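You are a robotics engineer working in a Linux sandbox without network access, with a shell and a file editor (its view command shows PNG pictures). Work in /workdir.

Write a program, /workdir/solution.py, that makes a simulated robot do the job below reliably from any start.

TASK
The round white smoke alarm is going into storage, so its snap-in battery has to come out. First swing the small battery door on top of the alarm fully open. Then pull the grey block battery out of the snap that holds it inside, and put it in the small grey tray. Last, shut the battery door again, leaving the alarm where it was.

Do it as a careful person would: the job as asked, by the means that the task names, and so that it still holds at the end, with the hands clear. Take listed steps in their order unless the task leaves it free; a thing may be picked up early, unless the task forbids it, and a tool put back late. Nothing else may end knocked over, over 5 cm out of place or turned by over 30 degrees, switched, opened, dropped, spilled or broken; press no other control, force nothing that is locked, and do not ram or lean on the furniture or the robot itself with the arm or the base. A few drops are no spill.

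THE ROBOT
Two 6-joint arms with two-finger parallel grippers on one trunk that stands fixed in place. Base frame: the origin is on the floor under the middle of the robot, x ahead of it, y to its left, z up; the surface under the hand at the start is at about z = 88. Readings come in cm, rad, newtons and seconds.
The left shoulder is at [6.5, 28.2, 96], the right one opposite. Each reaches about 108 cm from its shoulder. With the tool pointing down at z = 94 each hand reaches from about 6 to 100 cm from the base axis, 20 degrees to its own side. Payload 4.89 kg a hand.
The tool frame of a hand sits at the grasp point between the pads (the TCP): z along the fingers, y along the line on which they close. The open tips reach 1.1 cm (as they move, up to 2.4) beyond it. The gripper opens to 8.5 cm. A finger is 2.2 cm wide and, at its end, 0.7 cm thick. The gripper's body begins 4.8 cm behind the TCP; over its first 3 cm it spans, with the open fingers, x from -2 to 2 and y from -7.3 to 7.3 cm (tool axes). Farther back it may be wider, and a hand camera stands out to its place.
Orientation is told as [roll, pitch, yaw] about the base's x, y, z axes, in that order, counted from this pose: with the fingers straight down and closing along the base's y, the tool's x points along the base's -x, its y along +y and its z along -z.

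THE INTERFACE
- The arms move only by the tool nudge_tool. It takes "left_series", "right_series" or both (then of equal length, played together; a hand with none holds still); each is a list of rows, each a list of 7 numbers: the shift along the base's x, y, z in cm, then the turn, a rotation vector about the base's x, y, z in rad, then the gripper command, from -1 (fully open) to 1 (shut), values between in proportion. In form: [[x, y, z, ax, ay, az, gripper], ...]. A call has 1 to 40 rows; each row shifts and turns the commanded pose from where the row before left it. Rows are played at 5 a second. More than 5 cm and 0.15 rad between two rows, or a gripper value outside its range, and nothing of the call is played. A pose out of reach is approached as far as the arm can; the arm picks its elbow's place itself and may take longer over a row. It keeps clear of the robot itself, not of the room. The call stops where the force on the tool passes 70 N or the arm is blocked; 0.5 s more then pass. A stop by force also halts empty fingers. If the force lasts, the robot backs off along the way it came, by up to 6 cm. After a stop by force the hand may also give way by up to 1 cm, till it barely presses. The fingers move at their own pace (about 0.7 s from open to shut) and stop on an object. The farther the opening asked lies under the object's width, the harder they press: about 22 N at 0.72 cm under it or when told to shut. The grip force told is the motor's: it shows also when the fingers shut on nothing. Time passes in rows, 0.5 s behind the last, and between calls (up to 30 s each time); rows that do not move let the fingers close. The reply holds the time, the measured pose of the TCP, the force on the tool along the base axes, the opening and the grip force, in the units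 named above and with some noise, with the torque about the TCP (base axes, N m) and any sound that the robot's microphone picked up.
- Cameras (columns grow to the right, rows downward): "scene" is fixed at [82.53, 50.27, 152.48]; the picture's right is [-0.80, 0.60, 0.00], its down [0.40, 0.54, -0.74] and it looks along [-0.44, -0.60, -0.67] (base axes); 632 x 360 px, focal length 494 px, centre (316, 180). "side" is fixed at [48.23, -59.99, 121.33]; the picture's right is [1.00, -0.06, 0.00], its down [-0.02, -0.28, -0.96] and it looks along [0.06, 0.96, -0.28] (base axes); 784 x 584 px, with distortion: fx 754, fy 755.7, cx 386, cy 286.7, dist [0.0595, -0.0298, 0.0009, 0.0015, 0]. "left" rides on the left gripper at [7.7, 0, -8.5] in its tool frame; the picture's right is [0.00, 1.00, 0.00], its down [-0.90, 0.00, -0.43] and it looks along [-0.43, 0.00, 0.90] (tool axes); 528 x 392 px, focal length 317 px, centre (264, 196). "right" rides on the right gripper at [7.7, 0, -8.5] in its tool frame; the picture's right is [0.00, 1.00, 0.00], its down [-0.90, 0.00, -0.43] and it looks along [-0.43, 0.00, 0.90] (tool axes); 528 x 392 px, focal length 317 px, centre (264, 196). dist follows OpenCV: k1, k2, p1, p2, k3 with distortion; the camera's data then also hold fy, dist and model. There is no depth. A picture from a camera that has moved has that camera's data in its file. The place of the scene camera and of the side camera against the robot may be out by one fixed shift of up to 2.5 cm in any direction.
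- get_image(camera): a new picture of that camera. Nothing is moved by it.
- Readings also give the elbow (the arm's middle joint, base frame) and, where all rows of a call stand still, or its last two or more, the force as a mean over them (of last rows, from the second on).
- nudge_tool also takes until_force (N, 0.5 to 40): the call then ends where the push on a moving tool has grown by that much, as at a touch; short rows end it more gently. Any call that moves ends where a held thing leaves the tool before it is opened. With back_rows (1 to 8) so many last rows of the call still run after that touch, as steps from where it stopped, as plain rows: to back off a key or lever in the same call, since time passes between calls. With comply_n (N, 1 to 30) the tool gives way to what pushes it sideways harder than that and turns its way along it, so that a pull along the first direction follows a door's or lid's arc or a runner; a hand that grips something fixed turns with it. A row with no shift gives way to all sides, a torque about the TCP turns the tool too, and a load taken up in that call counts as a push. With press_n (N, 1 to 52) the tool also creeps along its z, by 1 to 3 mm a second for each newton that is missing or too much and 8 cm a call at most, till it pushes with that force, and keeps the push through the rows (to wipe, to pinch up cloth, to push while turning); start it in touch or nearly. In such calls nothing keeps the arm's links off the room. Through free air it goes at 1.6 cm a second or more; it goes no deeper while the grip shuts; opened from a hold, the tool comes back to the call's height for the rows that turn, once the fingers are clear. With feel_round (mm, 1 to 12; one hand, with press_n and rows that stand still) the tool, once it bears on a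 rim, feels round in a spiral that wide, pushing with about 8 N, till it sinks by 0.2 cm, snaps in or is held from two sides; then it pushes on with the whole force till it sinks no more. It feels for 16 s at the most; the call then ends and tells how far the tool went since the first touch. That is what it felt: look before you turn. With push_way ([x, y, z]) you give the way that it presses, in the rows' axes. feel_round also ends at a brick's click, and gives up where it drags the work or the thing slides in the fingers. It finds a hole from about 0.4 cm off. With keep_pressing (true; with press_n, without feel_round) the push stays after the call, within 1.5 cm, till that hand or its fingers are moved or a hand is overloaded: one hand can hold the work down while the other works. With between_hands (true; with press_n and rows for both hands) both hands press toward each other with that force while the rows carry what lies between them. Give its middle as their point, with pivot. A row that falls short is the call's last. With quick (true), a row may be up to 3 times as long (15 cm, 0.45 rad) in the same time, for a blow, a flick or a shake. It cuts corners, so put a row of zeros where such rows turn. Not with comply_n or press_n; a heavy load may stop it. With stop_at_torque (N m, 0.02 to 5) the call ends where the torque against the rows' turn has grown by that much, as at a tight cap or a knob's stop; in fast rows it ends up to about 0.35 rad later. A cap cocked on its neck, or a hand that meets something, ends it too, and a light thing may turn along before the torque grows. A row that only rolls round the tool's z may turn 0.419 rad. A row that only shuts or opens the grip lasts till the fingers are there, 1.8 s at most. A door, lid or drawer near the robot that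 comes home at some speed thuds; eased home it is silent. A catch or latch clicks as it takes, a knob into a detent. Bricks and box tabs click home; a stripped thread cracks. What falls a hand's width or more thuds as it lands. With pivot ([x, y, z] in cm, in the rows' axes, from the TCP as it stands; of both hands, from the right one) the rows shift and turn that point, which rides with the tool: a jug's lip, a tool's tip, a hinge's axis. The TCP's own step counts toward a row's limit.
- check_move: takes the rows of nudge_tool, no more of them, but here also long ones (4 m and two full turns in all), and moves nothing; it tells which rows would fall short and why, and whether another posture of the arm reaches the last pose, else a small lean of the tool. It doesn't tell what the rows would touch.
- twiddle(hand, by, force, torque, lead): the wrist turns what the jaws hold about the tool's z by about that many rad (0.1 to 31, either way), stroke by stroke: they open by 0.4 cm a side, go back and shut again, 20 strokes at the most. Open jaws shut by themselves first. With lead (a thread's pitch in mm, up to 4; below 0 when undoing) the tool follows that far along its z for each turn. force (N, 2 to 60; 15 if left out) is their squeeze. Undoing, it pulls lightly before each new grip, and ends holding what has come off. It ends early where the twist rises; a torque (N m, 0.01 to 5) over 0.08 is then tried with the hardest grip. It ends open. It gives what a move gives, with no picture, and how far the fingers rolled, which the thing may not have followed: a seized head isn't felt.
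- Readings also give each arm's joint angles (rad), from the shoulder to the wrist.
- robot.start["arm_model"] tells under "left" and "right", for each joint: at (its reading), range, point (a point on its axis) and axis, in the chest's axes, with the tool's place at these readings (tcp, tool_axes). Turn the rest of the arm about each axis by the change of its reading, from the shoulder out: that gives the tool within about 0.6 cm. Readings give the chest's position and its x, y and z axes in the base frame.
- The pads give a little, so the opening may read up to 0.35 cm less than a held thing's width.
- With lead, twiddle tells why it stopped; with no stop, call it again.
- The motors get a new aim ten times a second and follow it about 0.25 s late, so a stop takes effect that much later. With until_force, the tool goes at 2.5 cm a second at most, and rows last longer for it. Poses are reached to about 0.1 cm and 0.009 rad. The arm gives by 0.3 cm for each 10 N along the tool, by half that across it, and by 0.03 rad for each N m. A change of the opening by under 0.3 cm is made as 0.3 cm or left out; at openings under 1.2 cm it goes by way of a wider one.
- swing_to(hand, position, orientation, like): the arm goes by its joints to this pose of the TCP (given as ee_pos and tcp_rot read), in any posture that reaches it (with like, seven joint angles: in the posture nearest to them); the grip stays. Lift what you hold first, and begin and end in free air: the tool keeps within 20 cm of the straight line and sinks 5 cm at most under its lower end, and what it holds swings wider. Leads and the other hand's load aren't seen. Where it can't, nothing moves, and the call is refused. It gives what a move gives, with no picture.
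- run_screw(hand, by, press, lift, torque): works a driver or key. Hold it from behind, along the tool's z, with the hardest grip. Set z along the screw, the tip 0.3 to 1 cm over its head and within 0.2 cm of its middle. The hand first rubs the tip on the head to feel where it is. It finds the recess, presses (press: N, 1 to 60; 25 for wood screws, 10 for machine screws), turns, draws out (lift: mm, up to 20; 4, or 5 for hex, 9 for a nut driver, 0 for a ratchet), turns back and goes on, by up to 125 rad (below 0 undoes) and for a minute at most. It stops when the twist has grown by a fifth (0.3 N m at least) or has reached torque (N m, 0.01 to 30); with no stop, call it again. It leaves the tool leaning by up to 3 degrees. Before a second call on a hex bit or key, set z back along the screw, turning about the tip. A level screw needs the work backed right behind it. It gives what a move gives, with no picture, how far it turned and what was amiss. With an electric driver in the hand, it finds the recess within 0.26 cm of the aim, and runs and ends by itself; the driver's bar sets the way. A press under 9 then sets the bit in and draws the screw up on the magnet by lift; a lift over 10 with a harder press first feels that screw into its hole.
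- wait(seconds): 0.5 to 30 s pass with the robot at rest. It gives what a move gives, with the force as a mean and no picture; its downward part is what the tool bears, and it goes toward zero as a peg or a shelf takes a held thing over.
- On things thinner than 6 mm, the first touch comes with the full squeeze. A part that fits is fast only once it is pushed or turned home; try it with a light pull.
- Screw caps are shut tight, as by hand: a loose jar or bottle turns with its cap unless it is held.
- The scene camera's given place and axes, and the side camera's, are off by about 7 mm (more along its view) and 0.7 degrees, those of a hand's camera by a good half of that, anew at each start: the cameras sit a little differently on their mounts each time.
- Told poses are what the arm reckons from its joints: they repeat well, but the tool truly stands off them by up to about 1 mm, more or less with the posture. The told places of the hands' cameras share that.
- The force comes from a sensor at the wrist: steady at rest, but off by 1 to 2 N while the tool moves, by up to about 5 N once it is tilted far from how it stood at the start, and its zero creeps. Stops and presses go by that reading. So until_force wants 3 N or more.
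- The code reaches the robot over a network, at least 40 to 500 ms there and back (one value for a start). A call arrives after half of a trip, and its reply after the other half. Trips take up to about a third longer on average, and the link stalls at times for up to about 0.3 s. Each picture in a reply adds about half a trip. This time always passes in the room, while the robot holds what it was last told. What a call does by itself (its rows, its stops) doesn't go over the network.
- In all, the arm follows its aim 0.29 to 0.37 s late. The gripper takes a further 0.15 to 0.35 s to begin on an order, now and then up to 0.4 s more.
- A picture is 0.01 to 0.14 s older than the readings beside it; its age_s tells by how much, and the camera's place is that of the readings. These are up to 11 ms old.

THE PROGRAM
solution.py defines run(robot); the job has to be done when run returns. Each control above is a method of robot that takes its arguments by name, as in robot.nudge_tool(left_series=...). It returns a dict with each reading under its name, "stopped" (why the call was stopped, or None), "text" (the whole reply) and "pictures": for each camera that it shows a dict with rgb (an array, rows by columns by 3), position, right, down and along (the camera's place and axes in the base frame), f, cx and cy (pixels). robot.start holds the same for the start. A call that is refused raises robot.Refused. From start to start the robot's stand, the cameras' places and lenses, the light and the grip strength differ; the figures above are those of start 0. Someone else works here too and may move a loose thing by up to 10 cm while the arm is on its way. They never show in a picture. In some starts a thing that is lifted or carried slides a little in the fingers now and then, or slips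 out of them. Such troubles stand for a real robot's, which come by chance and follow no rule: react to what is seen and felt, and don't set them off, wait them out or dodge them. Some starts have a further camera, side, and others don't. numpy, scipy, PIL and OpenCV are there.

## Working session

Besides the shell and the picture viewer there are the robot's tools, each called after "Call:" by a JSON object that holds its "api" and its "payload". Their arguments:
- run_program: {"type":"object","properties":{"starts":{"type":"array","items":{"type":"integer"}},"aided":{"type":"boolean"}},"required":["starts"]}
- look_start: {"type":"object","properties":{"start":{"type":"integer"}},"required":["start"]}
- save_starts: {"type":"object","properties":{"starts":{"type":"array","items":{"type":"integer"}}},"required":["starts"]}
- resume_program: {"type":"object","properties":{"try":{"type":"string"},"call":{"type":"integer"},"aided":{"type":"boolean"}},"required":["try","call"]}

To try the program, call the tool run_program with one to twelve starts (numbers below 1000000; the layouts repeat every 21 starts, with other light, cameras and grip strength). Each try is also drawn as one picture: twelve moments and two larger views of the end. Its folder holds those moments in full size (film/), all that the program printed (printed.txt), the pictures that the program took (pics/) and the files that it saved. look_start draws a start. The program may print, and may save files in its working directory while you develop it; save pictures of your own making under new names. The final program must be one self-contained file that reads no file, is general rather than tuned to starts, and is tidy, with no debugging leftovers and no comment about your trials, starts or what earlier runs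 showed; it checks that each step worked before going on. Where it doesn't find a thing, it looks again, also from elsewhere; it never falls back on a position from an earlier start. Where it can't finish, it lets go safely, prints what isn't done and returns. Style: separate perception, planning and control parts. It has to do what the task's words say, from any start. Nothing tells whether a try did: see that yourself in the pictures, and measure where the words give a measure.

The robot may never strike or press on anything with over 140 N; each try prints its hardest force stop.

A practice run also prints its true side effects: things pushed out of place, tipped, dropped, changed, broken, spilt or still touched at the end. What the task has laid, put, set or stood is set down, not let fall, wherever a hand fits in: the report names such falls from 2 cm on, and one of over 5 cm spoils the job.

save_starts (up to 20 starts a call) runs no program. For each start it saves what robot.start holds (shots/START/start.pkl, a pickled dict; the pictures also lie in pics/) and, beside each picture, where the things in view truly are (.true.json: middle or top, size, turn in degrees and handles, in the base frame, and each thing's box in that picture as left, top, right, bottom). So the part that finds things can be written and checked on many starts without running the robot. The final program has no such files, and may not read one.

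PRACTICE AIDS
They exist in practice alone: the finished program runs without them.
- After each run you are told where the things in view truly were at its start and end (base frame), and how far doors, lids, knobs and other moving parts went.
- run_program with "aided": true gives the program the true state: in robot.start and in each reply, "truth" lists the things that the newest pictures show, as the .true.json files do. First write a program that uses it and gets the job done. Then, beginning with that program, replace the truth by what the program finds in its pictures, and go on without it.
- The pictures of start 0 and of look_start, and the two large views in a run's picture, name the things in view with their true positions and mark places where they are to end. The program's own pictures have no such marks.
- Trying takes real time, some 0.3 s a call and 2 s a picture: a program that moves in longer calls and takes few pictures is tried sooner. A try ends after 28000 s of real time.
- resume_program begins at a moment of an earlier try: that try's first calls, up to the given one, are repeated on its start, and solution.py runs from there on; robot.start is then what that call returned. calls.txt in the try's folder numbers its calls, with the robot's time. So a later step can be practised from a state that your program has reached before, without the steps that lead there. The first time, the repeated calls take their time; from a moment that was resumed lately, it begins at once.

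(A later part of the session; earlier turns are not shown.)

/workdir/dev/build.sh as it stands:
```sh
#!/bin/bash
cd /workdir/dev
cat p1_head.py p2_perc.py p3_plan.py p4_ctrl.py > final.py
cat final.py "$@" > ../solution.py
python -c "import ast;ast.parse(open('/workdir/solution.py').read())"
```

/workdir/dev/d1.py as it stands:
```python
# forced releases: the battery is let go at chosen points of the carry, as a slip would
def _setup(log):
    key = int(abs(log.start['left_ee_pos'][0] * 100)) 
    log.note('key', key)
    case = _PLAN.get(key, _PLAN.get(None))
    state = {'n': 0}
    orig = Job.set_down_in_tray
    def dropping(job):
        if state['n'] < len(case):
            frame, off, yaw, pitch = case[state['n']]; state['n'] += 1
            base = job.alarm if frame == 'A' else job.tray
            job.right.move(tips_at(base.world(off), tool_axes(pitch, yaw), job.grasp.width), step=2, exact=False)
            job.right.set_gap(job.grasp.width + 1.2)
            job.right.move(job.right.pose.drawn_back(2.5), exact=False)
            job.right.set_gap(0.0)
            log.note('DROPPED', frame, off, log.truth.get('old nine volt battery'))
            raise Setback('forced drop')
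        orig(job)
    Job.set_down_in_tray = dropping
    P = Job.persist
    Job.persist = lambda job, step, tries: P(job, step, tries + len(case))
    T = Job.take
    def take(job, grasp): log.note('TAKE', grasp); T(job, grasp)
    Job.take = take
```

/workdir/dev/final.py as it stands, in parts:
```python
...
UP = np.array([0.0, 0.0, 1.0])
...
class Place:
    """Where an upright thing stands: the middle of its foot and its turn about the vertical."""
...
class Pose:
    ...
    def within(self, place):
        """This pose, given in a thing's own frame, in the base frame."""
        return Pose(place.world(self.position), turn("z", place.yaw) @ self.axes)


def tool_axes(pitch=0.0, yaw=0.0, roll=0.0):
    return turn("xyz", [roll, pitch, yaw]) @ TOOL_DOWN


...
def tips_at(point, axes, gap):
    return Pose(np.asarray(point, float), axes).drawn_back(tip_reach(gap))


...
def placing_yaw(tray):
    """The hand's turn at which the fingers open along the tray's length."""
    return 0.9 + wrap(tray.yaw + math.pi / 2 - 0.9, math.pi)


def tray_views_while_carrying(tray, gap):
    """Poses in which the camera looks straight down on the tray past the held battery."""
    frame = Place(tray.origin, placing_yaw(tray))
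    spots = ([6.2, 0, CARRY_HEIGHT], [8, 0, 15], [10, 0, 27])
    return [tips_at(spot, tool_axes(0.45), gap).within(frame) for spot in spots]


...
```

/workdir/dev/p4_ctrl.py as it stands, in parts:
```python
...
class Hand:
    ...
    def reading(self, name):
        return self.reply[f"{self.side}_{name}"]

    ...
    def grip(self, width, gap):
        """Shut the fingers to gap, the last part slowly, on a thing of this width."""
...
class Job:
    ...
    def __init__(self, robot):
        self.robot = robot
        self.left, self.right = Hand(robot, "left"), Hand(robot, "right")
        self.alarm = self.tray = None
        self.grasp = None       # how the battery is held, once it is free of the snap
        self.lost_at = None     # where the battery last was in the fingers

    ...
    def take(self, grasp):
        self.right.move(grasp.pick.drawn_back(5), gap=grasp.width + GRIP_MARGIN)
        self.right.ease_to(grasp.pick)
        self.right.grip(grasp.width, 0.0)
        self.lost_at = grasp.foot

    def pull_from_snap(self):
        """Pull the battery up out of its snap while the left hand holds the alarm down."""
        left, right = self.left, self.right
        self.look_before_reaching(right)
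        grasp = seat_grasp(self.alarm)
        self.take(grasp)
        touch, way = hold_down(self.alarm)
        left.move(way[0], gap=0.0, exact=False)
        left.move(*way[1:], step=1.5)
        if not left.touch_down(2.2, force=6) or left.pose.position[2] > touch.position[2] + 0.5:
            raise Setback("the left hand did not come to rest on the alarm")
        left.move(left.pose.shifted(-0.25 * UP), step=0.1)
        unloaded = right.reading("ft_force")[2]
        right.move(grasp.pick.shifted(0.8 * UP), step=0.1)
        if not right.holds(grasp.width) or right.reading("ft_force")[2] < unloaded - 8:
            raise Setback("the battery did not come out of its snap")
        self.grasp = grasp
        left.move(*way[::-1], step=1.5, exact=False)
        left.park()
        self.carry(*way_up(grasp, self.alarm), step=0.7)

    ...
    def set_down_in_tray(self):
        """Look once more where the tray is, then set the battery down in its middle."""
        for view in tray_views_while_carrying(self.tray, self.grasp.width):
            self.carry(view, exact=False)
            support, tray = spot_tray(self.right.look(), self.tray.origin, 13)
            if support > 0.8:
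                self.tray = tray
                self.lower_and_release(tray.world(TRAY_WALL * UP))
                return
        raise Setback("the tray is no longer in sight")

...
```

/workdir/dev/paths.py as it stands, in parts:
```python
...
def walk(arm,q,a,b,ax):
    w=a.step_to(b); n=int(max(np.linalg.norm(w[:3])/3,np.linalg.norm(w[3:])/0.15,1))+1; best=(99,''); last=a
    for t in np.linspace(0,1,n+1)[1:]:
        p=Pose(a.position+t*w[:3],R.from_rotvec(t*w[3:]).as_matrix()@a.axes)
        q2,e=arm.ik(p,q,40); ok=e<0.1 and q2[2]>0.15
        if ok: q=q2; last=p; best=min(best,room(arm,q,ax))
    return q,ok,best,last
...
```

Call:
{"api": "run_program", "payload": {"starts": [13,14,15], "aided": true}}

```text
start 13: the program ran to its end; ended at 312 s after 154 calls; force stops 0; side effects: smoke alarm was pushed out of place; mantel tray was pushed out of place; picture: runs/021_start13/film.png
truly, at the start (base frame, cm): smoke alarm battery door middle [74.9, 7.0, 92.8], turned to -0.0 degrees (shut 0.0, open 120.0); smoke alarm middle [73.0, 7.0, 90.5], turned 0.0 degrees; screw tray middle [67.0, -11.0, 89.5], turned 0.0 degrees; vise handle middle [43.5, 52.0, 97.9], turned to 0.0 degrees (shut 0.0, open 2970.0); vise jaw middle [54.5, 52.0, 97.0], slid to 0.0 (shut 0.0, open 6.6); cross head screwdriver middle [73.0, -38.0, 89.4], turned 3.0 degrees; voltage tester power key middle [77.5, 25.7, 91.1], slid to -0.0 (shut 0.0, open 0.4); voltage tester middle [80.7, 26.3, 89.3], turned -80.0 degrees; smoke alarm test key middle [71.8, 3.6, 91.6], slid to -0.0 (shut 0.0, open 0.4); cordless driver middle [86.9, -32.8, 101.7], turned 170.0 degrees; laser measure clear key middle [78.3, 39.7, 91.3], slid to -0.0 (shut 0.0, open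 0.4); laser measure measure key middle [80.6, 39.2, 91.3], slid to -0.0 (shut 0.0, open 0.4); laser measure middle [82.0, 39.0, 89.4], turned -100.0 degrees; battery pack middle [87.0, -32.0, 90.3], turned 170.0 degrees; pack a release key middle [86.1, -37.4, 90.7], slid to -0.0 (shut 0.0, open 0.4)
truly, at the end (base frame, cm): smoke alarm battery door middle [82.0, 14.0, 92.8], turned to -0.0 degrees (shut 0.0, open 120.0); smoke alarm middle [80.3, 13.2, 90.5], turned 26.0 degrees; old nine volt battery middle [73.5, -17.0, 89.2], turned 114.0 degrees; screw tray middle [74.0, -18.0, 89.5], turned 26.0 degrees; vise handle middle [43.5, 52.0, 97.9], turned to 0.0 degrees (shut 0.0, open 2970.0); vise jaw middle [54.5, 52.0, 97.0], slid to 0.0 (shut 0.0, open 6.6); voltage tester power key middle [77.5, 25.7, 91.1], slid to -0.0 (shut 0.0, open 0.4); cross head screwdriver middle [73.0, -38.0, 89.4], turned 3.0 degrees; laser measure clear key middle [78.3, 39.7, 91.3], slid to -0.0 (shut 0.0, open 0.4); laser measure measure key middle [80.6, 39.2, 91.3], slid to -0.0 (shut 0.0, open 0.4); voltage tester middle [80.7, 26.3, 89.3], turned -80.0 degrees; cordless driver middle [86.9, -32.8, 101.7], turned 170.0 degrees; laser measure middle [82.0, 39.0, 89.4], turned -100.0 degrees
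truly, parts that move: smoke alarm battery door turns from 0 (shut) to 120 (open) degrees: -0 at the start, -0 to 120 on the way, -0 at the end; vise handle turns from 0 (shut) to 2970 (open) degrees: 0 at the start, 0 to 0 on the way, 0 at the end; vise jaw slides from 0 (shut) to 66 (open) mm: 0 at the start, 0 to 0 on the way, 0 at the end; voltage tester power key slides from 0 (shut) to 4 (open) mm: -0 at the start, -0 to -0 on the way, -0 at the end; smoke alarm test key slides from 0 (shut) to 4 (open) mm: -0 at the start, -0 to -0 on the way, -0 at the end; laser measure clear key slides from 0 (shut) to 4 (open) mm: -0 at the start, -0 to -0 on the way, -0 at the end; laser measure measure key slides from 0 (shut) to 4 (open) mm: -0 at the start, -0 to -0 on the way, -0 at the end; pack a release key slides from 0 (shut) to 4 (open) mm: -0 at the start, -0 to -0 on the way, -0 at the end
Done: the battery is in the tray and the door is shut.

start 14: the program ran to its end; ended at 302 s after 143 calls; force stops 0; side effects: mantel tray was pushed out of place; smoke alarm was pushed out of place; picture: runs/021_start14/film.png
truly, at the start (base frame, cm): smoke alarm battery door middle [69.9, 7.0, 92.8], turned to -0.0 degrees (shut 0.0, open 120.0); smoke alarm middle [68.0, 7.0, 90.5], turned 0.0 degrees; old nine volt battery middle [70.4, 7.0, 92.1], turned 0.0 degrees; screw tray middle [62.0, -11.0, 89.5], turned 0.0 degrees; voltage tester power key middle [72.5, 25.7, 91.1], slid to -0.0 (shut 0.0, open 0.4); smoke alarm test key middle [66.8, 3.6, 91.6], slid to -0.0 (shut 0.0, open 0.4); vise jaw middle [49.5, 52.0, 97.0], slid to 0.0 (shut 0.0, open 6.6); voltage tester middle [75.7, 26.3, 89.3], turned -80.0 degrees; vise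 handle middle [38.5, 52.0, 97.9], turned to 0.0 degrees (shut 0.0, open 2970.0); laser measure clear key middle [73.3, 39.7, 91.3], slid to -0.0 (shut 0.0, open 0.4); laser measure measure key middle [75.6, 39.2, 91.3], slid to -0.0 (shut 0.0, open 0.4); laser measure middle [77.0, 39.0, 89.4], turned -100.0 degrees; driver clutch middle [81.5, -35.0, 111.9], turned to 120.0 degrees (shut 0.0, open 120.0); driver direction switch middle [81.8, -30.7, 104.9], slid to 0.0 (shut 0.0, open 0.8); cross head screwdriver middle [68.0, -38.0, 89.4], turned 3.0 degrees; cordless driver middle [81.9, -32.8, 101.7], turned 170.0 degrees
truly, at the end (base frame, cm): smoke alarm battery door middle [78.8, 5.3, 92.8], turned to -0.0 degrees (shut 0.0, open 120.0); smoke alarm middle [77.2, 6.2, 90.5], turned -29.0 degrees; old nine volt battery middle [71.3, -12.4, 89.2], turned 90.0 degrees; screw tray middle [71.5, -12.9, 89.5], turned 0.0 degrees; vise jaw middle [49.5, 52.0, 97.0], slid to 0.0 (shut 0.0, open 6.6); vise handle middle [38.5, 52.0, 97.9], turned to 0.0 degrees (shut 0.0, open 2970.0); driver clutch middle [81.5, -35.0, 111.9], turned to 120.0 degrees (shut 0.0, open 120.0); voltage tester power key middle [72.5, 25.7, 91.1], slid to -0.0 (shut 0.0, open 0.4); laser measure clear key middle [73.3, 39.7, 91.3], slid to -0.0 (shut 0.0, open 0.4); driver direction switch middle [81.8, -30.7, 104.9], slid to 0.0 (shut 0.0, open 0.8); cross head screwdriver middle [68.0, -38.0, 89.4], turned 3.0 degrees; cordless driver middle [81.9, -32.8, 101.7], turned 170.0 degrees; laser measure measure key middle [75.6, 39.2, 91.3], slid to -0.0 (shut 0.0, open 0.4); driver trigger middle [81.8, -33.2, 103.1], slid to -0.0 (shut 0.0, open 0.8); voltage tester middle [75.7, 26.3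, 89.3], turned -80.0 degrees; laser measure middle [77.0, 39.0, 89.4], turned -100.0 degrees
truly, parts that move: smoke alarm battery door turns from 0 (shut) to 120 (open) degrees: -0 at the start, -0 to 120 on the way, -0 at the end; voltage tester power key slides from 0 (shut) to 4 (open) mm: -0 at the start, -0 to -0 on the way, -0 at the end; smoke alarm test key slides from 0 (shut) to 4 (open) mm: -0 at the start, -0 to -0 on the way, -0 at the end; vise jaw slides from 0 (shut) to 66 (open) mm: 0 at the start, 0 to 0 on the way, 0 at the end; vise handle turns from 0 (shut) to 2970 (open) degrees: 0 at the start, 0 to 0 on the way, 0 at the end; laser measure clear key slides from 0 (shut) to 4 (open) mm: -0 at the start, -0 to -0 on the way, -0 at the end; laser measure measure key slides from 0 (shut) to 4 (open) mm: -0 at the start, -0 to -0 on the way, -0 at the end; driver clutch turns from 0 (shut) to 120 (open) degrees: 120 at the start, 120 to 120 on the way, 120 at the end
Done: the battery is in the tray and the door is shut.

start 15: the program ran to its end; ended at 333 s after 157 calls; force stops 0; side effects: mantel tray was pushed out of place; smoke alarm was pushed out of place; picture: runs/021_start15/film.png
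truly, at the start (base frame, cm): smoke alarm battery door middle [74.9, 7.0, 92.8], turned to -0.0 degrees (shut 0.0, open 120.0); smoke alarm middle [73.0, 7.0, 90.5], turned 0.0 degrees; screw tray middle [67.0, -11.0, 89.5], turned 0.0 degrees; vise handle middle [43.5, 52.0, 97.9], turned to 0.0 degrees (shut 0.0, open 2970.0); smoke alarm test key middle [71.8, 3.6, 91.6], slid to -0.0 (shut 0.0, open 0.4); vise jaw middle [54.5, 52.0, 97.0], slid to 0.0 (shut 0.0, open 6.6); cross head screwdriver middle [73.0, -38.0, 89.4], turned 3.0 degrees; driver direction switch middle [86.8, -30.7, 104.9], slid to 0.0 (shut 0.0, open 0.8); driver clutch middle [86.5, -35.0, 111.9], turned to 120.0 degrees (shut 0.0, open 120.0); cordless driver middle [86.9, -32.8, 101.7], turned 170.0 degrees; driver trigger middle [86.8, -33.2, 103.1], slid to -0.0 (shut 0.0, open 0.8); voltage tester power key middle [77.5, 25.7, 91.1], slid to -0.0 (shut 0.0, open 0.4); driver chuck middle [85.0, -43.1, 107.9], turned to 0.0 degrees (shut 0.0, open 360.0); laser measure clear key middle [78.3, 39.7, 91.3], slid to -0.0 (shut 0.0, open 0.4); battery pack middle [87.0, -32.0, 90.3], turned 170.0 degrees; voltage tester middle [80.7, 26.3, 89.3], turned -80.0 degrees
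truly, at the end (base frame, cm): smoke alarm battery door middle [84.8, 7.1, 92.8], turned to -0.0 degrees (shut 0.0, open 120.0); smoke alarm middle [83.0, 7.7, 90.5], turned -19.0 degrees; old nine volt battery middle [76.8, -11.3, 89.2], turned 116.0 degrees; screw tray middle [77.1, -12.0, 89.5], turned 26.0 degrees; vise handle middle [43.5, 52.0, 97.9], turned to 0.0 degrees (shut 0.0, open 2970.0); vise jaw middle [54.5, 52.0, 97.0], slid to 0.0 (shut 0.0, open 6.6); voltage tester power key middle [77.5, 25.7, 91.1], slid to -0.0 (shut 0.0, open 0.4); cross head screwdriver middle [73.0, -38.0, 89.4], turned 3.0 degrees; driver clutch middle [86.5, -35.0, 111.9], turned to 120.0 degrees (shut 0.0, open 120.0); driver direction switch middle [86.8, -30.7, 104.9], slid to 0.0 (shut 0.0, open 0.8); laser measure measure key middle [80.6, 39.2, 91.3], slid to -0.0 (shut 0.0, open 0.4); voltage tester middle [80.7, 26.3, 89.3], turned -80.0 degrees; cordless driver middle [86.9, -32.8, 101.7], turned 170.0 degrees; driver trigger middle [86.8, -33.2, 103.1], slid to -0.0 (shut 0.0, open 0.8); driver chuck middle [85.0, -43.1, 107.9], turned to 0.0 degrees (shut 0.0, open 360.0); laser measure middle [82.0, 39.0, 89.4], turned -100.0 degrees
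truly, parts that move: smoke alarm battery door turns from 0 (shut) to 120 (open) degrees: -0 at the start, -0 to 120 on the way, -0 at the end; vise handle turns from 0 (shut) to 2970 (open) degrees: 0 at the start, 0 to 0 on the way, 0 at the end; smoke alarm test key slides from 0 (shut) to 4 (open) mm: -0 at the start, -0 to -0 on the way, -0 at the end; vise jaw slides from 0 (shut) to 66 (open) mm: 0 at the start, 0 to 0 on the way, 0 at the end; driver direction switch slides from 0 (shut) to 8 (open) mm: 0 at the start, 0 to 0 on the way, 0 at the end; driver clutch turns from 0 (shut) to 120 (open) degrees: 120 at the start, 120 to 120 on the way, 120 at the end; driver trigger slides from 0 (shut) to 8 (open) mm: -0 at the start, -0 to -0 on the way, -0 at the end; voltage tester power key slides from 0 (shut) to 4 (open) mm: -0 at the start, -0 to -0 on the way, -0 at the end
Done: the battery is in the tray and the door is shut.
```

```bash
cd /workdir/runs; for s in 13 14 15; do echo == $s; grep -c . 021_start$s/log.txt; grep -n "leant\|hardest" 021_start$s/log.txt | head -4 | sed 's/F=.*B=//' | cut -c1-260; grep -n "CHECK\|DRAGGED" 021_start$s/log.txt | cut -c1-100; done; grep -o "\[['\"].*" 021_start1*/log.txt | cut -d: -f2- | sort | uniq -c | sort -rn | head -20 | cut -c1-220
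```

```text
== 13
223
27:DRAGGED A (7, 6) 0.45
71:40 CHECK every row is in reach
138:DRAGGED T (7, -7) 0.45
187:125 CHECK every row is in reach
== 14
203
43:DRAGGED A (9.5, -1) -0.5
52:30 CHECK every row is in reach
118:DRAGGED T (9.5, -2) 0.0
167:114 CHECK every row is in reach
== 15
217
44:DRAGGED A (9.5, 1) -0.3
53:31 CHECK left hand would fall short: row 4, 6 (row 4: joint 3 at its 
54:32 CHECK every row is in reach
126:DRAGGED T (10, -1) 0.45
175:122 CHECK left hand would fall short: row 1 (row 1: joint 3 at its end
176:123 CHECK every row is in reach
      3 ['heard: pop'] 
      3 ['heard: click'] 
```

```bash
cd /workdir/runs; f=019_start14/log.txt; grep -n "battery_by\|CHECK" $f | cut -c1-120; n=$(grep -n "right p=.*gap=0.0" $f | tail -1 | cut -d: -f1); grep -n "A=\[7[67]\.[0-9], [345]\.[0-9]" $f | grep -v "77.5, 5.9\|77.4, 5.9\|77.5, 5.8" | head -6 | sed 's/door=//' | cut -c1-230
```

```text
133:    battery_by_outline 0.58 B(P([65.02 -9.19 88.43],51.9),(1.7, 2.6, 4.6))
144:    battery_by_print B(P([79.92  4.72 90.52],-32.0),(2.6, 4.6, 1.7))
151:    battery_by_print B(P([79.54  4.79 91.29],-32.0),(2.6, 4.6, 1.7))
168:    battery_by_outline 0.58 B(P([ 73.82 -13.97  88.43],69.0),(1.7, 2.6, 4.6))
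179:    battery_by_print B(P([79.18  4.97 92.14],-32.0),(2.6, 4.6, 1.7))
186:    battery_by_print B(P([79.5   4.9  91.47],-32.0),(2.6, 4.6, 1.7))
203:    battery_by_outline 0.59 B(P([77.1  -7.48 88.43],62.0),(1.7, 4.6, 2.6))
214:    battery_by_print B(P([79.48  4.9  91.59],-32.0),(2.6, 4.6, 1.7))
221:    battery_by_print B(P([79.49  4.87 91.52],-32.0),(2.6, 4.6, 1.7))
238:    battery_by_outline 0.61 B(P([ 73.4  -13.94  88.43],64.3),(1.7, 2.6, 4.6))
249:    battery_by_print B(P([80.32  4.75 89.73],-32.0),(2.6, 4.6, 1.7))
256:    battery_by_print B(P([79.61  4.87 91.22],-32.0),(2.6, 4.6, 1.7))
273:    battery_by_outline 0.6 B(P([ 73.68 -13.95  88.43],77.1),(1.7, 2.6, 4.6))
284:    battery_by_print B(P([79.62  4.98 91.29],-28.0),(2.6, 4.6, 1.7))
291:    battery_by_print B(P([79.21  5.13 92.26],-32.0),(2.6, 4.6, 1.7))
292:212 CHECK every row is in reach
305:    battery_by_outline 0.59 B(P([77.17 -8.12 88.43],59.0),(2.6, 4.6, 1.7))
320:    battery_by_print B(P([79.65  2.21 88.71],-24.0),(2.6, 4.6, 1.7))
327:    battery_by_print B(P([78.43  2.52 91.4 ],-24.0),(2.6, 4.6, 1.7))
344:    battery_by_outline 0.61 B(P([ 73.48 -14.1   88.43],68.4),(1.7, 4.6, 2.6))
355:    battery_by_print B(P([78.48  2.61 91.48],-24.0),(2.6, 4.6, 1.7))
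362:    battery_by_print B(P([78.46  2.6  91.46],-24.0),(2.6, 4.6, 1.7))
195:137 t=263.7 left p=[80.56, 21.9, 104.22] r=[-0.822, 0.047, -0.572] F=[1.5, 1.2, -0.7] gap=0.0 gf=30.0 120.0 A=[77.6, 5.9, 90.5] -28.0 0 B=[79.7, 4.8, 92.1] -28.0 0  
297:217 t=404.7 right p=[77.85, 6.04, 95.14] r=[0.0, -0.447, -0.555] F=[-0.2, -0.2, 2.7] gap=0.0 gf=26.3 120.0 A=[76.7, 4.1, 90.5] -26.0 0 B=[78.8, 3.0, 92.1] -26.0 0  
298:218 t=406.6 right p=[77.83, 6.04, 94.97] r=[-0.002, -0.447, -0.554] F=[-0.8, -0.8, -0.2] gap=6.24 gf=0.1 120.0 A=[76.4, 3.5, 90.5] -26.0 0 B=[78.5, 2.5, 92.1] -26.0 0  
299:219 t=408.0 left p=[50.04, 32.06, 120.05] r=[0.003, 0.0, 0.0] F=[0.8, -0.1, -0.1] gap=8.51 gf=0.1 120.0 A=[76.4, 3.5, 90.5] -26.0 0 B=[78.5, 2.5, 92.1] -26.0 0  
300:220 t=410.4 right p=[76.33, 6.93, 102.04] r=[-0.002, -0.447, -0.555] F=[-0.5, -0.6, 0.0] gap=6.24 gf=0.1 120.0 A=[76.4, 3.5, 90.5] -26.0 0 B=[78.5, 2.5, 92.1] -26.0 0  
301:221 t=414.5 right p=[48.01, -21.99, 120.06] r=[0.007, -0.002, 0.0] F=[-0.1, -0.5, -0.2] gap=8.51 gf=0.0 120.0 A=[76.4, 3.5, 90.5] -26.0 0 B=[78.5, 2.5, 92.1] -26.0 0  
```

```bash
cd /workdir/dev; python - <<'E'
def sub(f,pairs):
    s=open(f).read()
    for a,b in pairs:
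        assert s.count(a)==1,(f,a,s.count(a))
        s=s.replace(a,b)
    open(f,'w').write(s)
sub('p4_ctrl.py',[
('''        self.right.grip(grasp.width, 0.0)
        self.lost_at = grasp.foot
''','''        self.right.grip(grasp.width, 0.0)
'''),
('''        unloaded = right.reading("ft_force")[2]
''','''        self.lost_at, unloaded = grasp.foot, right.reading("ft_force")[2]
'''),
('# where the battery last was in the fingers','# where the battery last was in the fingers, once it has been pulled'),
])
E
awk 'length>100' p?_{head,perc,plan,ctrl}.py 2>/dev/null
cat > plan1.py <<'E'
_PLAN = {5182: [('A',[0.3,0,5.7],0,-0.45),('A',[-2.0,-5.5,5.9],0.5,-0.1),('T',[0,6.0,5.9],1.57,0.45)],
         5342: [('A',[2.1,0,4.9],0,-0.45),('A',[-3.0,-7.0,5.9],0.7,0.0),('T',[0,1,5.9],1.57,0.3)],
         4991: [('A',[-1.0,-2.0,5.9],0.3,-0.3),('A',[-3.4,-9,5.9],0.9,0.1),('T',[0,4.4,5.9],1.57,-0.2)]}
E
./build.sh logwrap.py d1.py plan1.py
```

```text
(no output)
```

Call:
{"api": "run_program", "payload": {"starts": [18,19,20], "aided": true}}

```text
start 18: the program ran to its end; ended at 515 s after 234 calls; force stops 0; side effects: none; picture: runs/022_start18/film.png
truly, at the start (base frame, cm): smoke alarm battery door middle [69.9, 7.0, 92.8], turned to -0.0 degrees (shut 0.0, open 120.0); smoke alarm middle [68.0, 7.0, 90.5], turned 0.0 degrees; old nine volt battery middle [70.4, 7.0, 92.1], turned 0.0 degrees; screw tray middle [62.0, -11.0, 89.5], turned 0.0 degrees; voltage tester power key middle [72.5, 25.7, 91.1], slid to -0.0 (shut 0.0, open 0.4); smoke alarm test key middle [66.8, 3.6, 91.6], slid to -0.0 (shut 0.0, open 0.4); vise jaw middle [49.5, 52.0, 97.0], slid to 0.0 (shut 0.0, open 6.6); voltage tester middle [75.7, 26.3, 89.3], turned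 -80.0 degrees; vise handle middle [38.5, 52.0, 97.9], turned to 0.0 degrees (shut 0.0, open 2970.0); laser measure clear key middle [73.3, 39.7, 91.3], slid to -0.0 (shut 0.0, open 0.4); cross head screwdriver middle [68.0, -38.0, 89.4], turned 3.0 degrees; laser measure measure key middle [75.6, 39.2, 91.3], slid to -0.0 (shut 0.0, open 0.4); driver direction switch middle [81.8, -30.7, 104.9], slid to 0.0 (shut 0.0, open 0.8); cordless driver middle [81.9, -32.8, 101.7], turned 170.0 degrees; laser measure middle [77.0, 39.0, 89.4], turned -100.0 degrees
truly, at the end (base frame, cm): smoke alarm battery door middle [70.2, 7.1, 92.8], turned to -0.0 degrees (shut 0.0, open 120.0); smoke alarm middle [68.3, 7.2, 90.5], turned -1.0 degrees; old nine volt battery middle [61.9, -11.2, 89.7], turned 20.0 degrees; screw tray middle [62.0, -11.2, 89.5], turned -1.0 degrees; vise jaw middle [49.5, 52.0, 97.0], slid to 0.0 (shut 0.0, open 6.6); vise handle middle [38.5, 52.0, 97.9], turned to 0.0 degrees (shut 0.0, open 2970.0); voltage tester power key middle [72.5, 25.7, 91.1], slid to -0.0 (shut 0.0, open 0.4); laser measure clear key middle [73.3, 39.7, 91.3], slid to -0.0 (shut 0.0, open 0.4); driver direction switch middle [81.8, -30.7, 104.9], slid to 0.0 (shut 0.0, open 0.8); cross head screwdriver middle [68.0, -38.0, 89.4], turned 3.0 degrees; cordless driver middle [81.9, -32.8, 101.7], turned 170.0 degrees; laser measure measure key middle [75.6, 39.2, 91.3], slid to -0.0 (shut 0.0, open 0.4); driver trigger middle [81.8, -33.2, 103.1], slid to -0.0 (shut 0.0, open 0.8); voltage tester middle [75.7, 26.3, 89.3], turned -80.0 degrees; laser measure middle [77.0, 39.0, 89.4], turned -100.0 degrees; smoke alarm test key middle [67.0, 3.8, 91.6], slid to -0.0 (shut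 0.0, open 0.4)
truly, parts that move: smoke alarm battery door turns from 0 (shut) to 120 (open) degrees: -0 at the start, -0 to 120 on the way, -0 at the end; voltage tester power key slides from 0 (shut) to 4 (open) mm: -0 at the start, -0 to -0 on the way, -0 at the end; smoke alarm test key slides from 0 (shut) to 4 (open) mm: -0 at the start, -0 to -0 on the way, -0 at the end; vise jaw slides from 0 (shut) to 66 (open) mm: 0 at the start, 0 to 0 on the way, 0 at the end; vise handle turns from 0 (shut) to 2970 (open) degrees: 0 at the start, 0 to 0 on the way, 0 at the end; laser measure clear key slides from 0 (shut) to 4 (open) mm: -0 at the start, -0 to -0 on the way, -0 at the end; laser measure measure key slides from 0 (shut) to 4 (open) mm: -0 at the start, -0 to -0 on the way, -0 at the end; driver direction switch slides from 0 (shut) to 8 (open) mm: 0 at the start, 0 to 0 on the way, 0 at the end
Setback: forced drop.
Setback: forced drop.
Setback: forced drop.
Done: the battery is in the tray and the door is shut.

start 19: the program ran to its end; ended at 385 s after 195 calls; force stops 0; side effects: none; picture: runs/022_start19/film.png
truly, at the start (base frame, cm): smoke alarm battery door middle [69.9, 7.0, 92.8], turned to -0.0 degrees (shut 0.0, open 120.0); smoke alarm middle [68.0, 7.0, 90.5], turned 0.0 degrees; screw tray middle [62.0, -11.0, 89.5], turned 0.0 degrees; vise jaw middle [49.5, 52.0, 97.0], slid to 0.0 (shut 0.0, open 6.6); voltage tester power key middle [72.5, 25.7, 91.1], slid to -0.0 (shut 0.0, open 0.4); laser measure clear key middle [73.3, 39.7, 91.3], slid to -0.0 (shut 0.0, open 0.4); voltage tester middle [75.7, 26.3, 89.3], turned -80.0 degrees; cross head screwdriver middle [68.0, -38.0, 89.4],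 turned 3.0 degrees; vise handle middle [38.5, 52.0, 97.9], turned to 0.0 degrees (shut 0.0, open 2970.0); driver clutch middle [81.5, -35.0, 111.9], turned to 120.0 degrees (shut 0.0, open 120.0); laser measure measure key middle [75.6, 39.2, 91.3], slid to -0.0 (shut 0.0, open 0.4); driver direction switch middle [81.8, -30.7, 104.9], slid to 0.0 (shut 0.0, open 0.8); cordless driver middle [81.9, -32.8, 101.7], turned 170.0 degrees; driver trigger middle [81.8, -33.2, 103.1], slid to -0.0 (shut 0.0, open 0.8); laser measure middle [77.0, 39.0, 89.4], turned -100.0 degrees; smoke alarm test key middle [66.8, 3.6, 91.6], slid to -0.0 (shut 0.0, open 0.4)
truly, at the end (base frame, cm): smoke alarm battery door middle [69.9, 7.0, 92.8], turned to -0.0 degrees (shut 0.0, open 120.0); smoke alarm middle [68.0, 7.0, 90.5], turned 0.0 degrees; old nine volt battery middle [65.0, -12.6, 89.2], turned -23.0 degrees; screw tray middle [62.0, -11.5, 89.5], turned -2.0 degrees; vise jaw middle [49.5, 52.0, 97.0], slid to 0.0 (shut 0.0, open 6.6); vise handle middle [38.5, 52.0, 97.9], turned to 0.0 degrees (shut 0.0, open 2970.0); driver clutch middle [81.5, -35.0, 111.9], turned to 120.0 degrees (shut 0.0, open 120.0); voltage tester power key middle [72.5, 25.7, 91.1], slid to -0.0 (shut 0.0, open 0.4); driver direction switch middle [81.8, -30.7, 104.9], slid to 0.0 (shut 0.0, open 0.8); cross head screwdriver middle [68.0, -38.0, 89.4], turned 3.0 degrees; cordless driver middle [81.9, -32.8, 101.7], turned 170.0 degrees; driver trigger middle [81.8, -33.2, 103.1], slid to -0.0 (shut 0.0, open 0.8); voltage tester middle [75.7, 26.3, 89.3], turned -80.0 degrees; driver chuck middle [80.0, -43.1, 107.9], turned to 0.0 degrees (shut 0.0, open 360.0); smoke alarm test key middle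 [66.8, 3.6, 91.6], slid to -0.0 (shut 0.0, open 0.4)
truly, parts that move: smoke alarm battery door turns from 0 (shut) to 120 (open) degrees: -0 at the start, -0 to 120 on the way, -0 at the end; vise jaw slides from 0 (shut) to 66 (open) mm: 0 at the start, 0 to 0 on the way, 0 at the end; voltage tester power key slides from 0 (shut) to 4 (open) mm: -0 at the start, -0 to -0 on the way, -0 at the end; laser measure clear key slides from 0 (shut) to 4 (open) mm: -0 at the start, -0 to -0 on the way, -0 at the end; vise handle turns from 0 (shut) to 2970 (open) degrees: 0 at the start, 0 to 0 on the way, 0 at the end; driver clutch turns from 0 (shut) to 120 (open) degrees: 120 at the start, 120 to 120 on the way, 120 at the end; laser measure measure key slides from 0 (shut) to 4 (open) mm: -0 at the start, -0 to -0 on the way, -0 at the end; driver direction switch slides from 0 (shut) to 8 (open) mm: 0 at the start, 0 to 0 on the way, 0 at the end
Setback: forced drop.
Setback: forced drop.
Setback: forced drop.
Done: the battery is in the tray and the door is shut.

start 20: the program ran to its end; ended at 512 s after 215 calls; force stops 0; side effects: none; picture: runs/022_start20/film.png
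truly, at the start (base frame, cm): smoke alarm battery door middle [69.9, 7.0, 92.8], turned to -0.0 degrees (shut 0.0, open 120.0); smoke alarm middle [68.0, 7.0, 90.5], turned 0.0 degrees; screw tray middle [62.0, -11.0, 89.5], turned 0.0 degrees; driver clutch middle [81.5, -35.0, 111.9], turned to 120.0 degrees (shut 0.0, open 120.0); driver direction switch middle [81.8, -30.7, 104.9], slid to 0.0 (shut 0.0, open 0.8); cross head screwdriver middle [68.0, -38.0, 89.4], turned 3.0 degrees; cordless driver middle [81.9, -32.8, 101.7], turned 170.0 degrees; driver trigger middle [81.8, -33.2, 103.1], slid to -0.0 (shut 0.0, open 0.8); smoke alarm test key middle [66.8, 3.6, 91.6], slid to -0.0 (shut 0.0, open 0.4); driver chuck middle [80.0, -43.1, 107.9], turned to 0.0 degrees (shut 0.0, open 360.0); vise jaw middle [49.5, 52.0, 97.0], slid to 0.0 (shut 0.0, open 6.6); vise handle middle [38.5, 52.0, 97.9], turned to 0.0 degrees (shut 0.0, open 2970.0); voltage tester power key middle [72.5, 25.7, 91.1], slid to -0.0 (shut 0.0, open 0.4); battery pack middle [82.0, -32.0, 90.3], turned 170.0 degrees; voltage tester middle [75.7, 26.3, 89.3], turned -80.0 degrees; laser measure clear key middle [73.3, 39.7, 91.3], slid to -0.0 (shut 0.0, open 0.4)
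truly, at the end (base frame, cm): smoke alarm battery door middle [69.9, 7.1, 92.8], turned to -0.0 degrees (shut 0.0, open 120.0); smoke alarm middle [68.0, 7.1, 90.5], turned 1.0 degrees; old nine volt battery middle [61.9, -10.6, 89.7], turned 97.0 degrees; screw tray middle [62.0, -11.0, 89.5], turned 0.0 degrees; vise jaw middle [49.5, 52.0, 97.0], slid to 0.0 (shut 0.0, open 6.6); vise handle middle [38.5, 52.0, 97.9], turned to 0.0 degrees (shut 0.0, open 2970.0); driver clutch middle [81.5, -35.0, 111.9], turned to 120.0 degrees (shut 0.0, open 120.0); voltage tester power key middle [72.5, 25.7, 91.1], slid to -0.0 (shut 0.0, open 0.4); laser measure clear key middle [73.3, 39.7, 91.3], slid to -0.0 (shut 0.0, open 0.4); driver direction switch middle [81.8, -30.7, 104.9], slid to 0.0 (shut 0.0, open 0.8); cross head screwdriver middle [68.0, -38.0, 89.4], turned 3.0 degrees; cordless driver middle [81.9, -32.8, 101.7], turned 170.0 degrees; laser measure measure key middle [75.6, 39.2, 91.3], slid to -0.0 (shut 0.0, open 0.4); driver trigger middle [81.8, -33.2, 103.1], slid to -0.0 (shut 0.0, open 0.8); voltage tester middle [75.7, 26.3, 89.3], turned -80.0 degrees; driver chuck middle [80.0, -43.1, 107.9], turned to 0.0 degrees (shut 0.0, open 360.0)
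truly, parts that move: smoke alarm battery door turns from 0 (shut) to 120 (open) degrees: -0 at the start, -0 to 120 on the way, -0 at the end; driver clutch turns from 0 (shut) to 120 (open) degrees: 120 at the start, 120 to 120 on the way, 120 at the end; driver direction switch slides from 0 (shut) to 8 (open) mm: 0 at the start, 0 to 0 on the way, 0 at the end; driver trigger slides from 0 (shut) to 8 (open) mm: -0 at the start, -0 to -0 on the way, -0 at the end; smoke alarm test key slides from 0 (shut) to 4 (open) mm: -0 at the start, -0 to 0.4 on the way, -0 at the end; driver chuck turns from 0 (shut) to 360 (open) degrees: 0 at the start, 0 to 0 on the way, 0 at the end; vise jaw slides from 0 (shut) to 66 (open) mm: 0 at the start, 0 to 0 on the way, 0 at the end; vise handle turns from 0 (shut) to 2970 (open) degrees: 0 at the start, 0 to 0 on the way, 0 at the end
Setback: forced drop.
Setback: forced drop.
Setback: the right hand was stopped: stopped in row 6 (right hand): the held thing left the tool; the commanded pose is now the measured one.
Done: the battery is in the tray and the door is shut.
```

```bash
cd /workdir/runs; f=022_start20/log.txt; grep -n "leant\|hardest" 022_*/log.txt | head -3 | cut -c1-200; n=$(grep -n "left the tool" $f | head -1 | cut -d: -f1); sed -n "$((n-12)),$((n+8))p" $f | sed 's/door=.*B=/B=/' | cut -c1-230
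```

```text
131 t=310.6 right p=[62.14, -1.04, 100.56] r=[0.0, 0.094, 0.002] F=[-0.3, 0.8, 0.1] gap=8.53 gf=0.1 B=[63.1, -1.1, 90.3] -176.0 90  
132 PIC right
    battery_by_print None
    battery_by_outline 0.8 B(P([63.11 -1.02 88.15],-85.8),(1.7, 2.6, 4.6))
133 CHECK every row is in reach
134 t=316.1 right p=[63.07, -1.03, 102.08] r=[-0.004, 0.005, 0.072] F=[-0.6, -0.4, 0.1] gap=8.53 gf=0.1 B=[63.1, -1.1, 90.3] -176.0 90  
TAKE Grasp(foot=array([63.10866667, -1.01687467, 88.15122612]), tip_height=2.5999999999999996, pitch=0.0, yaw=np.float64(0.0738040898139336), width=1.7)
135 t=318.6 right p=[63.15, -1.04, 98.11] r=[0.0, -0.006, 0.072] F=[-0.3, 0.7, 0.2] gap=3.26 gf=0.0 B=[63.1, -1.1, 90.3] -176.0 90  
136 t=322.2 right p=[63.16, -1.01, 93.02] r=[0.003, 0.001, 0.079] F=[0.1, 0.5, 0.2] gap=3.26 gf=0.1 B=[63.1, -1.1, 90.3] -176.0 90  
137 t=324.1 right p=[63.16, -1.01, 93.02] r=[0.003, 0.001, 0.079] F=[0.2, 0.6, 0.3] gap=2.01 gf=0.0 B=[63.1, -1.1, 90.3] -176.0 90  
138 t=326.1 right p=[63.16, -1.01, 93.03] r=[0.003, 0.001, 0.079] F=[0.1, 0.7, 0.4] gap=1.67 gf=40.1 B=[63.1, -1.0, 90.3] -175.0 90  
139 t=329.2 right p=[63.04, -1.01, 98.17] r=[-0.002, 0.004, 0.071] F=[-0.5, 0.0, -1.1] gap=1.67 gf=40.4 B=[62.9, -1.0, 94.2] -176.0 91  
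140 t=331.3 right p=[62.63, -3.93, 97.23] r=[0.039, -0.092, 0.789] F=[0.2, 0.6, 0.4] gap=0.0 gf=31.9 B=[66.6, -2.6, 89.3] -35.0 90  stopped in row 6 (right hand): the held thing left the tool; the commanded pose is now the measure
141 t=332.9 left p=[49.99, 32.0, 119.99] r=[-0.003, -0.005, 0.0] F=[-0.3, 0.0, -0.1] gap=8.47 gf=0.0 B=[66.6, -2.6, 89.3] -35.0 90  
142 t=334.4 right p=[62.63, -3.92, 97.24] r=[0.037, -0.092, 0.787] F=[0.0, 0.6, 0.7] gap=0.0 gf=32.2 B=[66.6, -2.6, 89.3] -35.0 90  
143 t=336.6 right p=[62.46, -4.26, 101.98] r=[0.037, -0.092, 0.787] F=[-0.2, 0.6, -0.1] gap=0.0 gf=31.8 B=[66.6, -2.6, 89.3] -35.0 90  
144 t=340.1 right p=[47.95, -21.99, 119.99] r=[0.003, 0.0, 0.0] F=[0.4, 0.8, 0.7] gap=8.53 gf=0.0 B=[66.6, -2.6, 89.3] -35.0 90  
145 t=343.2 right p=[62.72, -11.03, 107.43] r=[-0.005, 0.297, 0.0] F=[-0.4, 0.7, -0.6] gap=8.53 gf=0.0 B=[66.6, -2.6, 89.3] -35.0 90  
146 PIC right
    spot_tray 0.99 P([ 62.06 -11.02  88.15],0.5)
    battery_by_outline 0.57 B(P([ 56.87 -14.42  88.45],84.1),(1.7, 2.6, 4.6))
```

```bash
cd /workdir/dev; python - <<'E'
def sub(f,pairs):
    s=open(f).read()
    for a,b in pairs:
        assert s.count(a)==1,(f,a,s.count(a))
        s=s.replace(a,b)
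    open(f,'w').write(s)
sub('p3_plan.py',[
('''def tray_views_while_carrying(tray, gap):''','''def tray_views_while_carrying(tray, grasp):'''),
('''    frame = Place(tray.origin, placing_yaw(tray))
''','''    overhang = max(grasp.tip_height - 0.8, 0.0)
    frame = Place(tray.origin + overhang * UP, placing_yaw(tray))
'''),
('tips_at(spot, tool_axes(0.45), gap).within(frame)','tips_at(spot, tool_axes(0.45), grasp.width).within(frame)'),
])
sub('p4_ctrl.py',[('tray_views_while_carrying(self.tray, self.grasp.width)','tray_views_while_carrying(self.tray, self.grasp)')])
E
./build.sh logwrap.py; awk 'length>100' final.py; python - <<'E'
import ast,re
src=open('/workdir/dev/final.py').read(); t=ast.parse(src)
names=set()
for n in ast.walk(t):
    if isinstance(n,(ast.FunctionDef,ast.ClassDef)): names.add(n.name)
    if isinstance(n,ast.Name) and isinstance(n.ctx,ast.Store): names.add(n.id)
    if isinstance(n,ast.alias): names.add(n.name.split('.')[0])
    if isinstance(n,ast.arg): names.add(n.arg)
print([x for x in sorted(names) if len(re.findall(r'\b'+re.escape(x)+r'\b',src))<2])
E
```

```text
['numpy', 'run']
```

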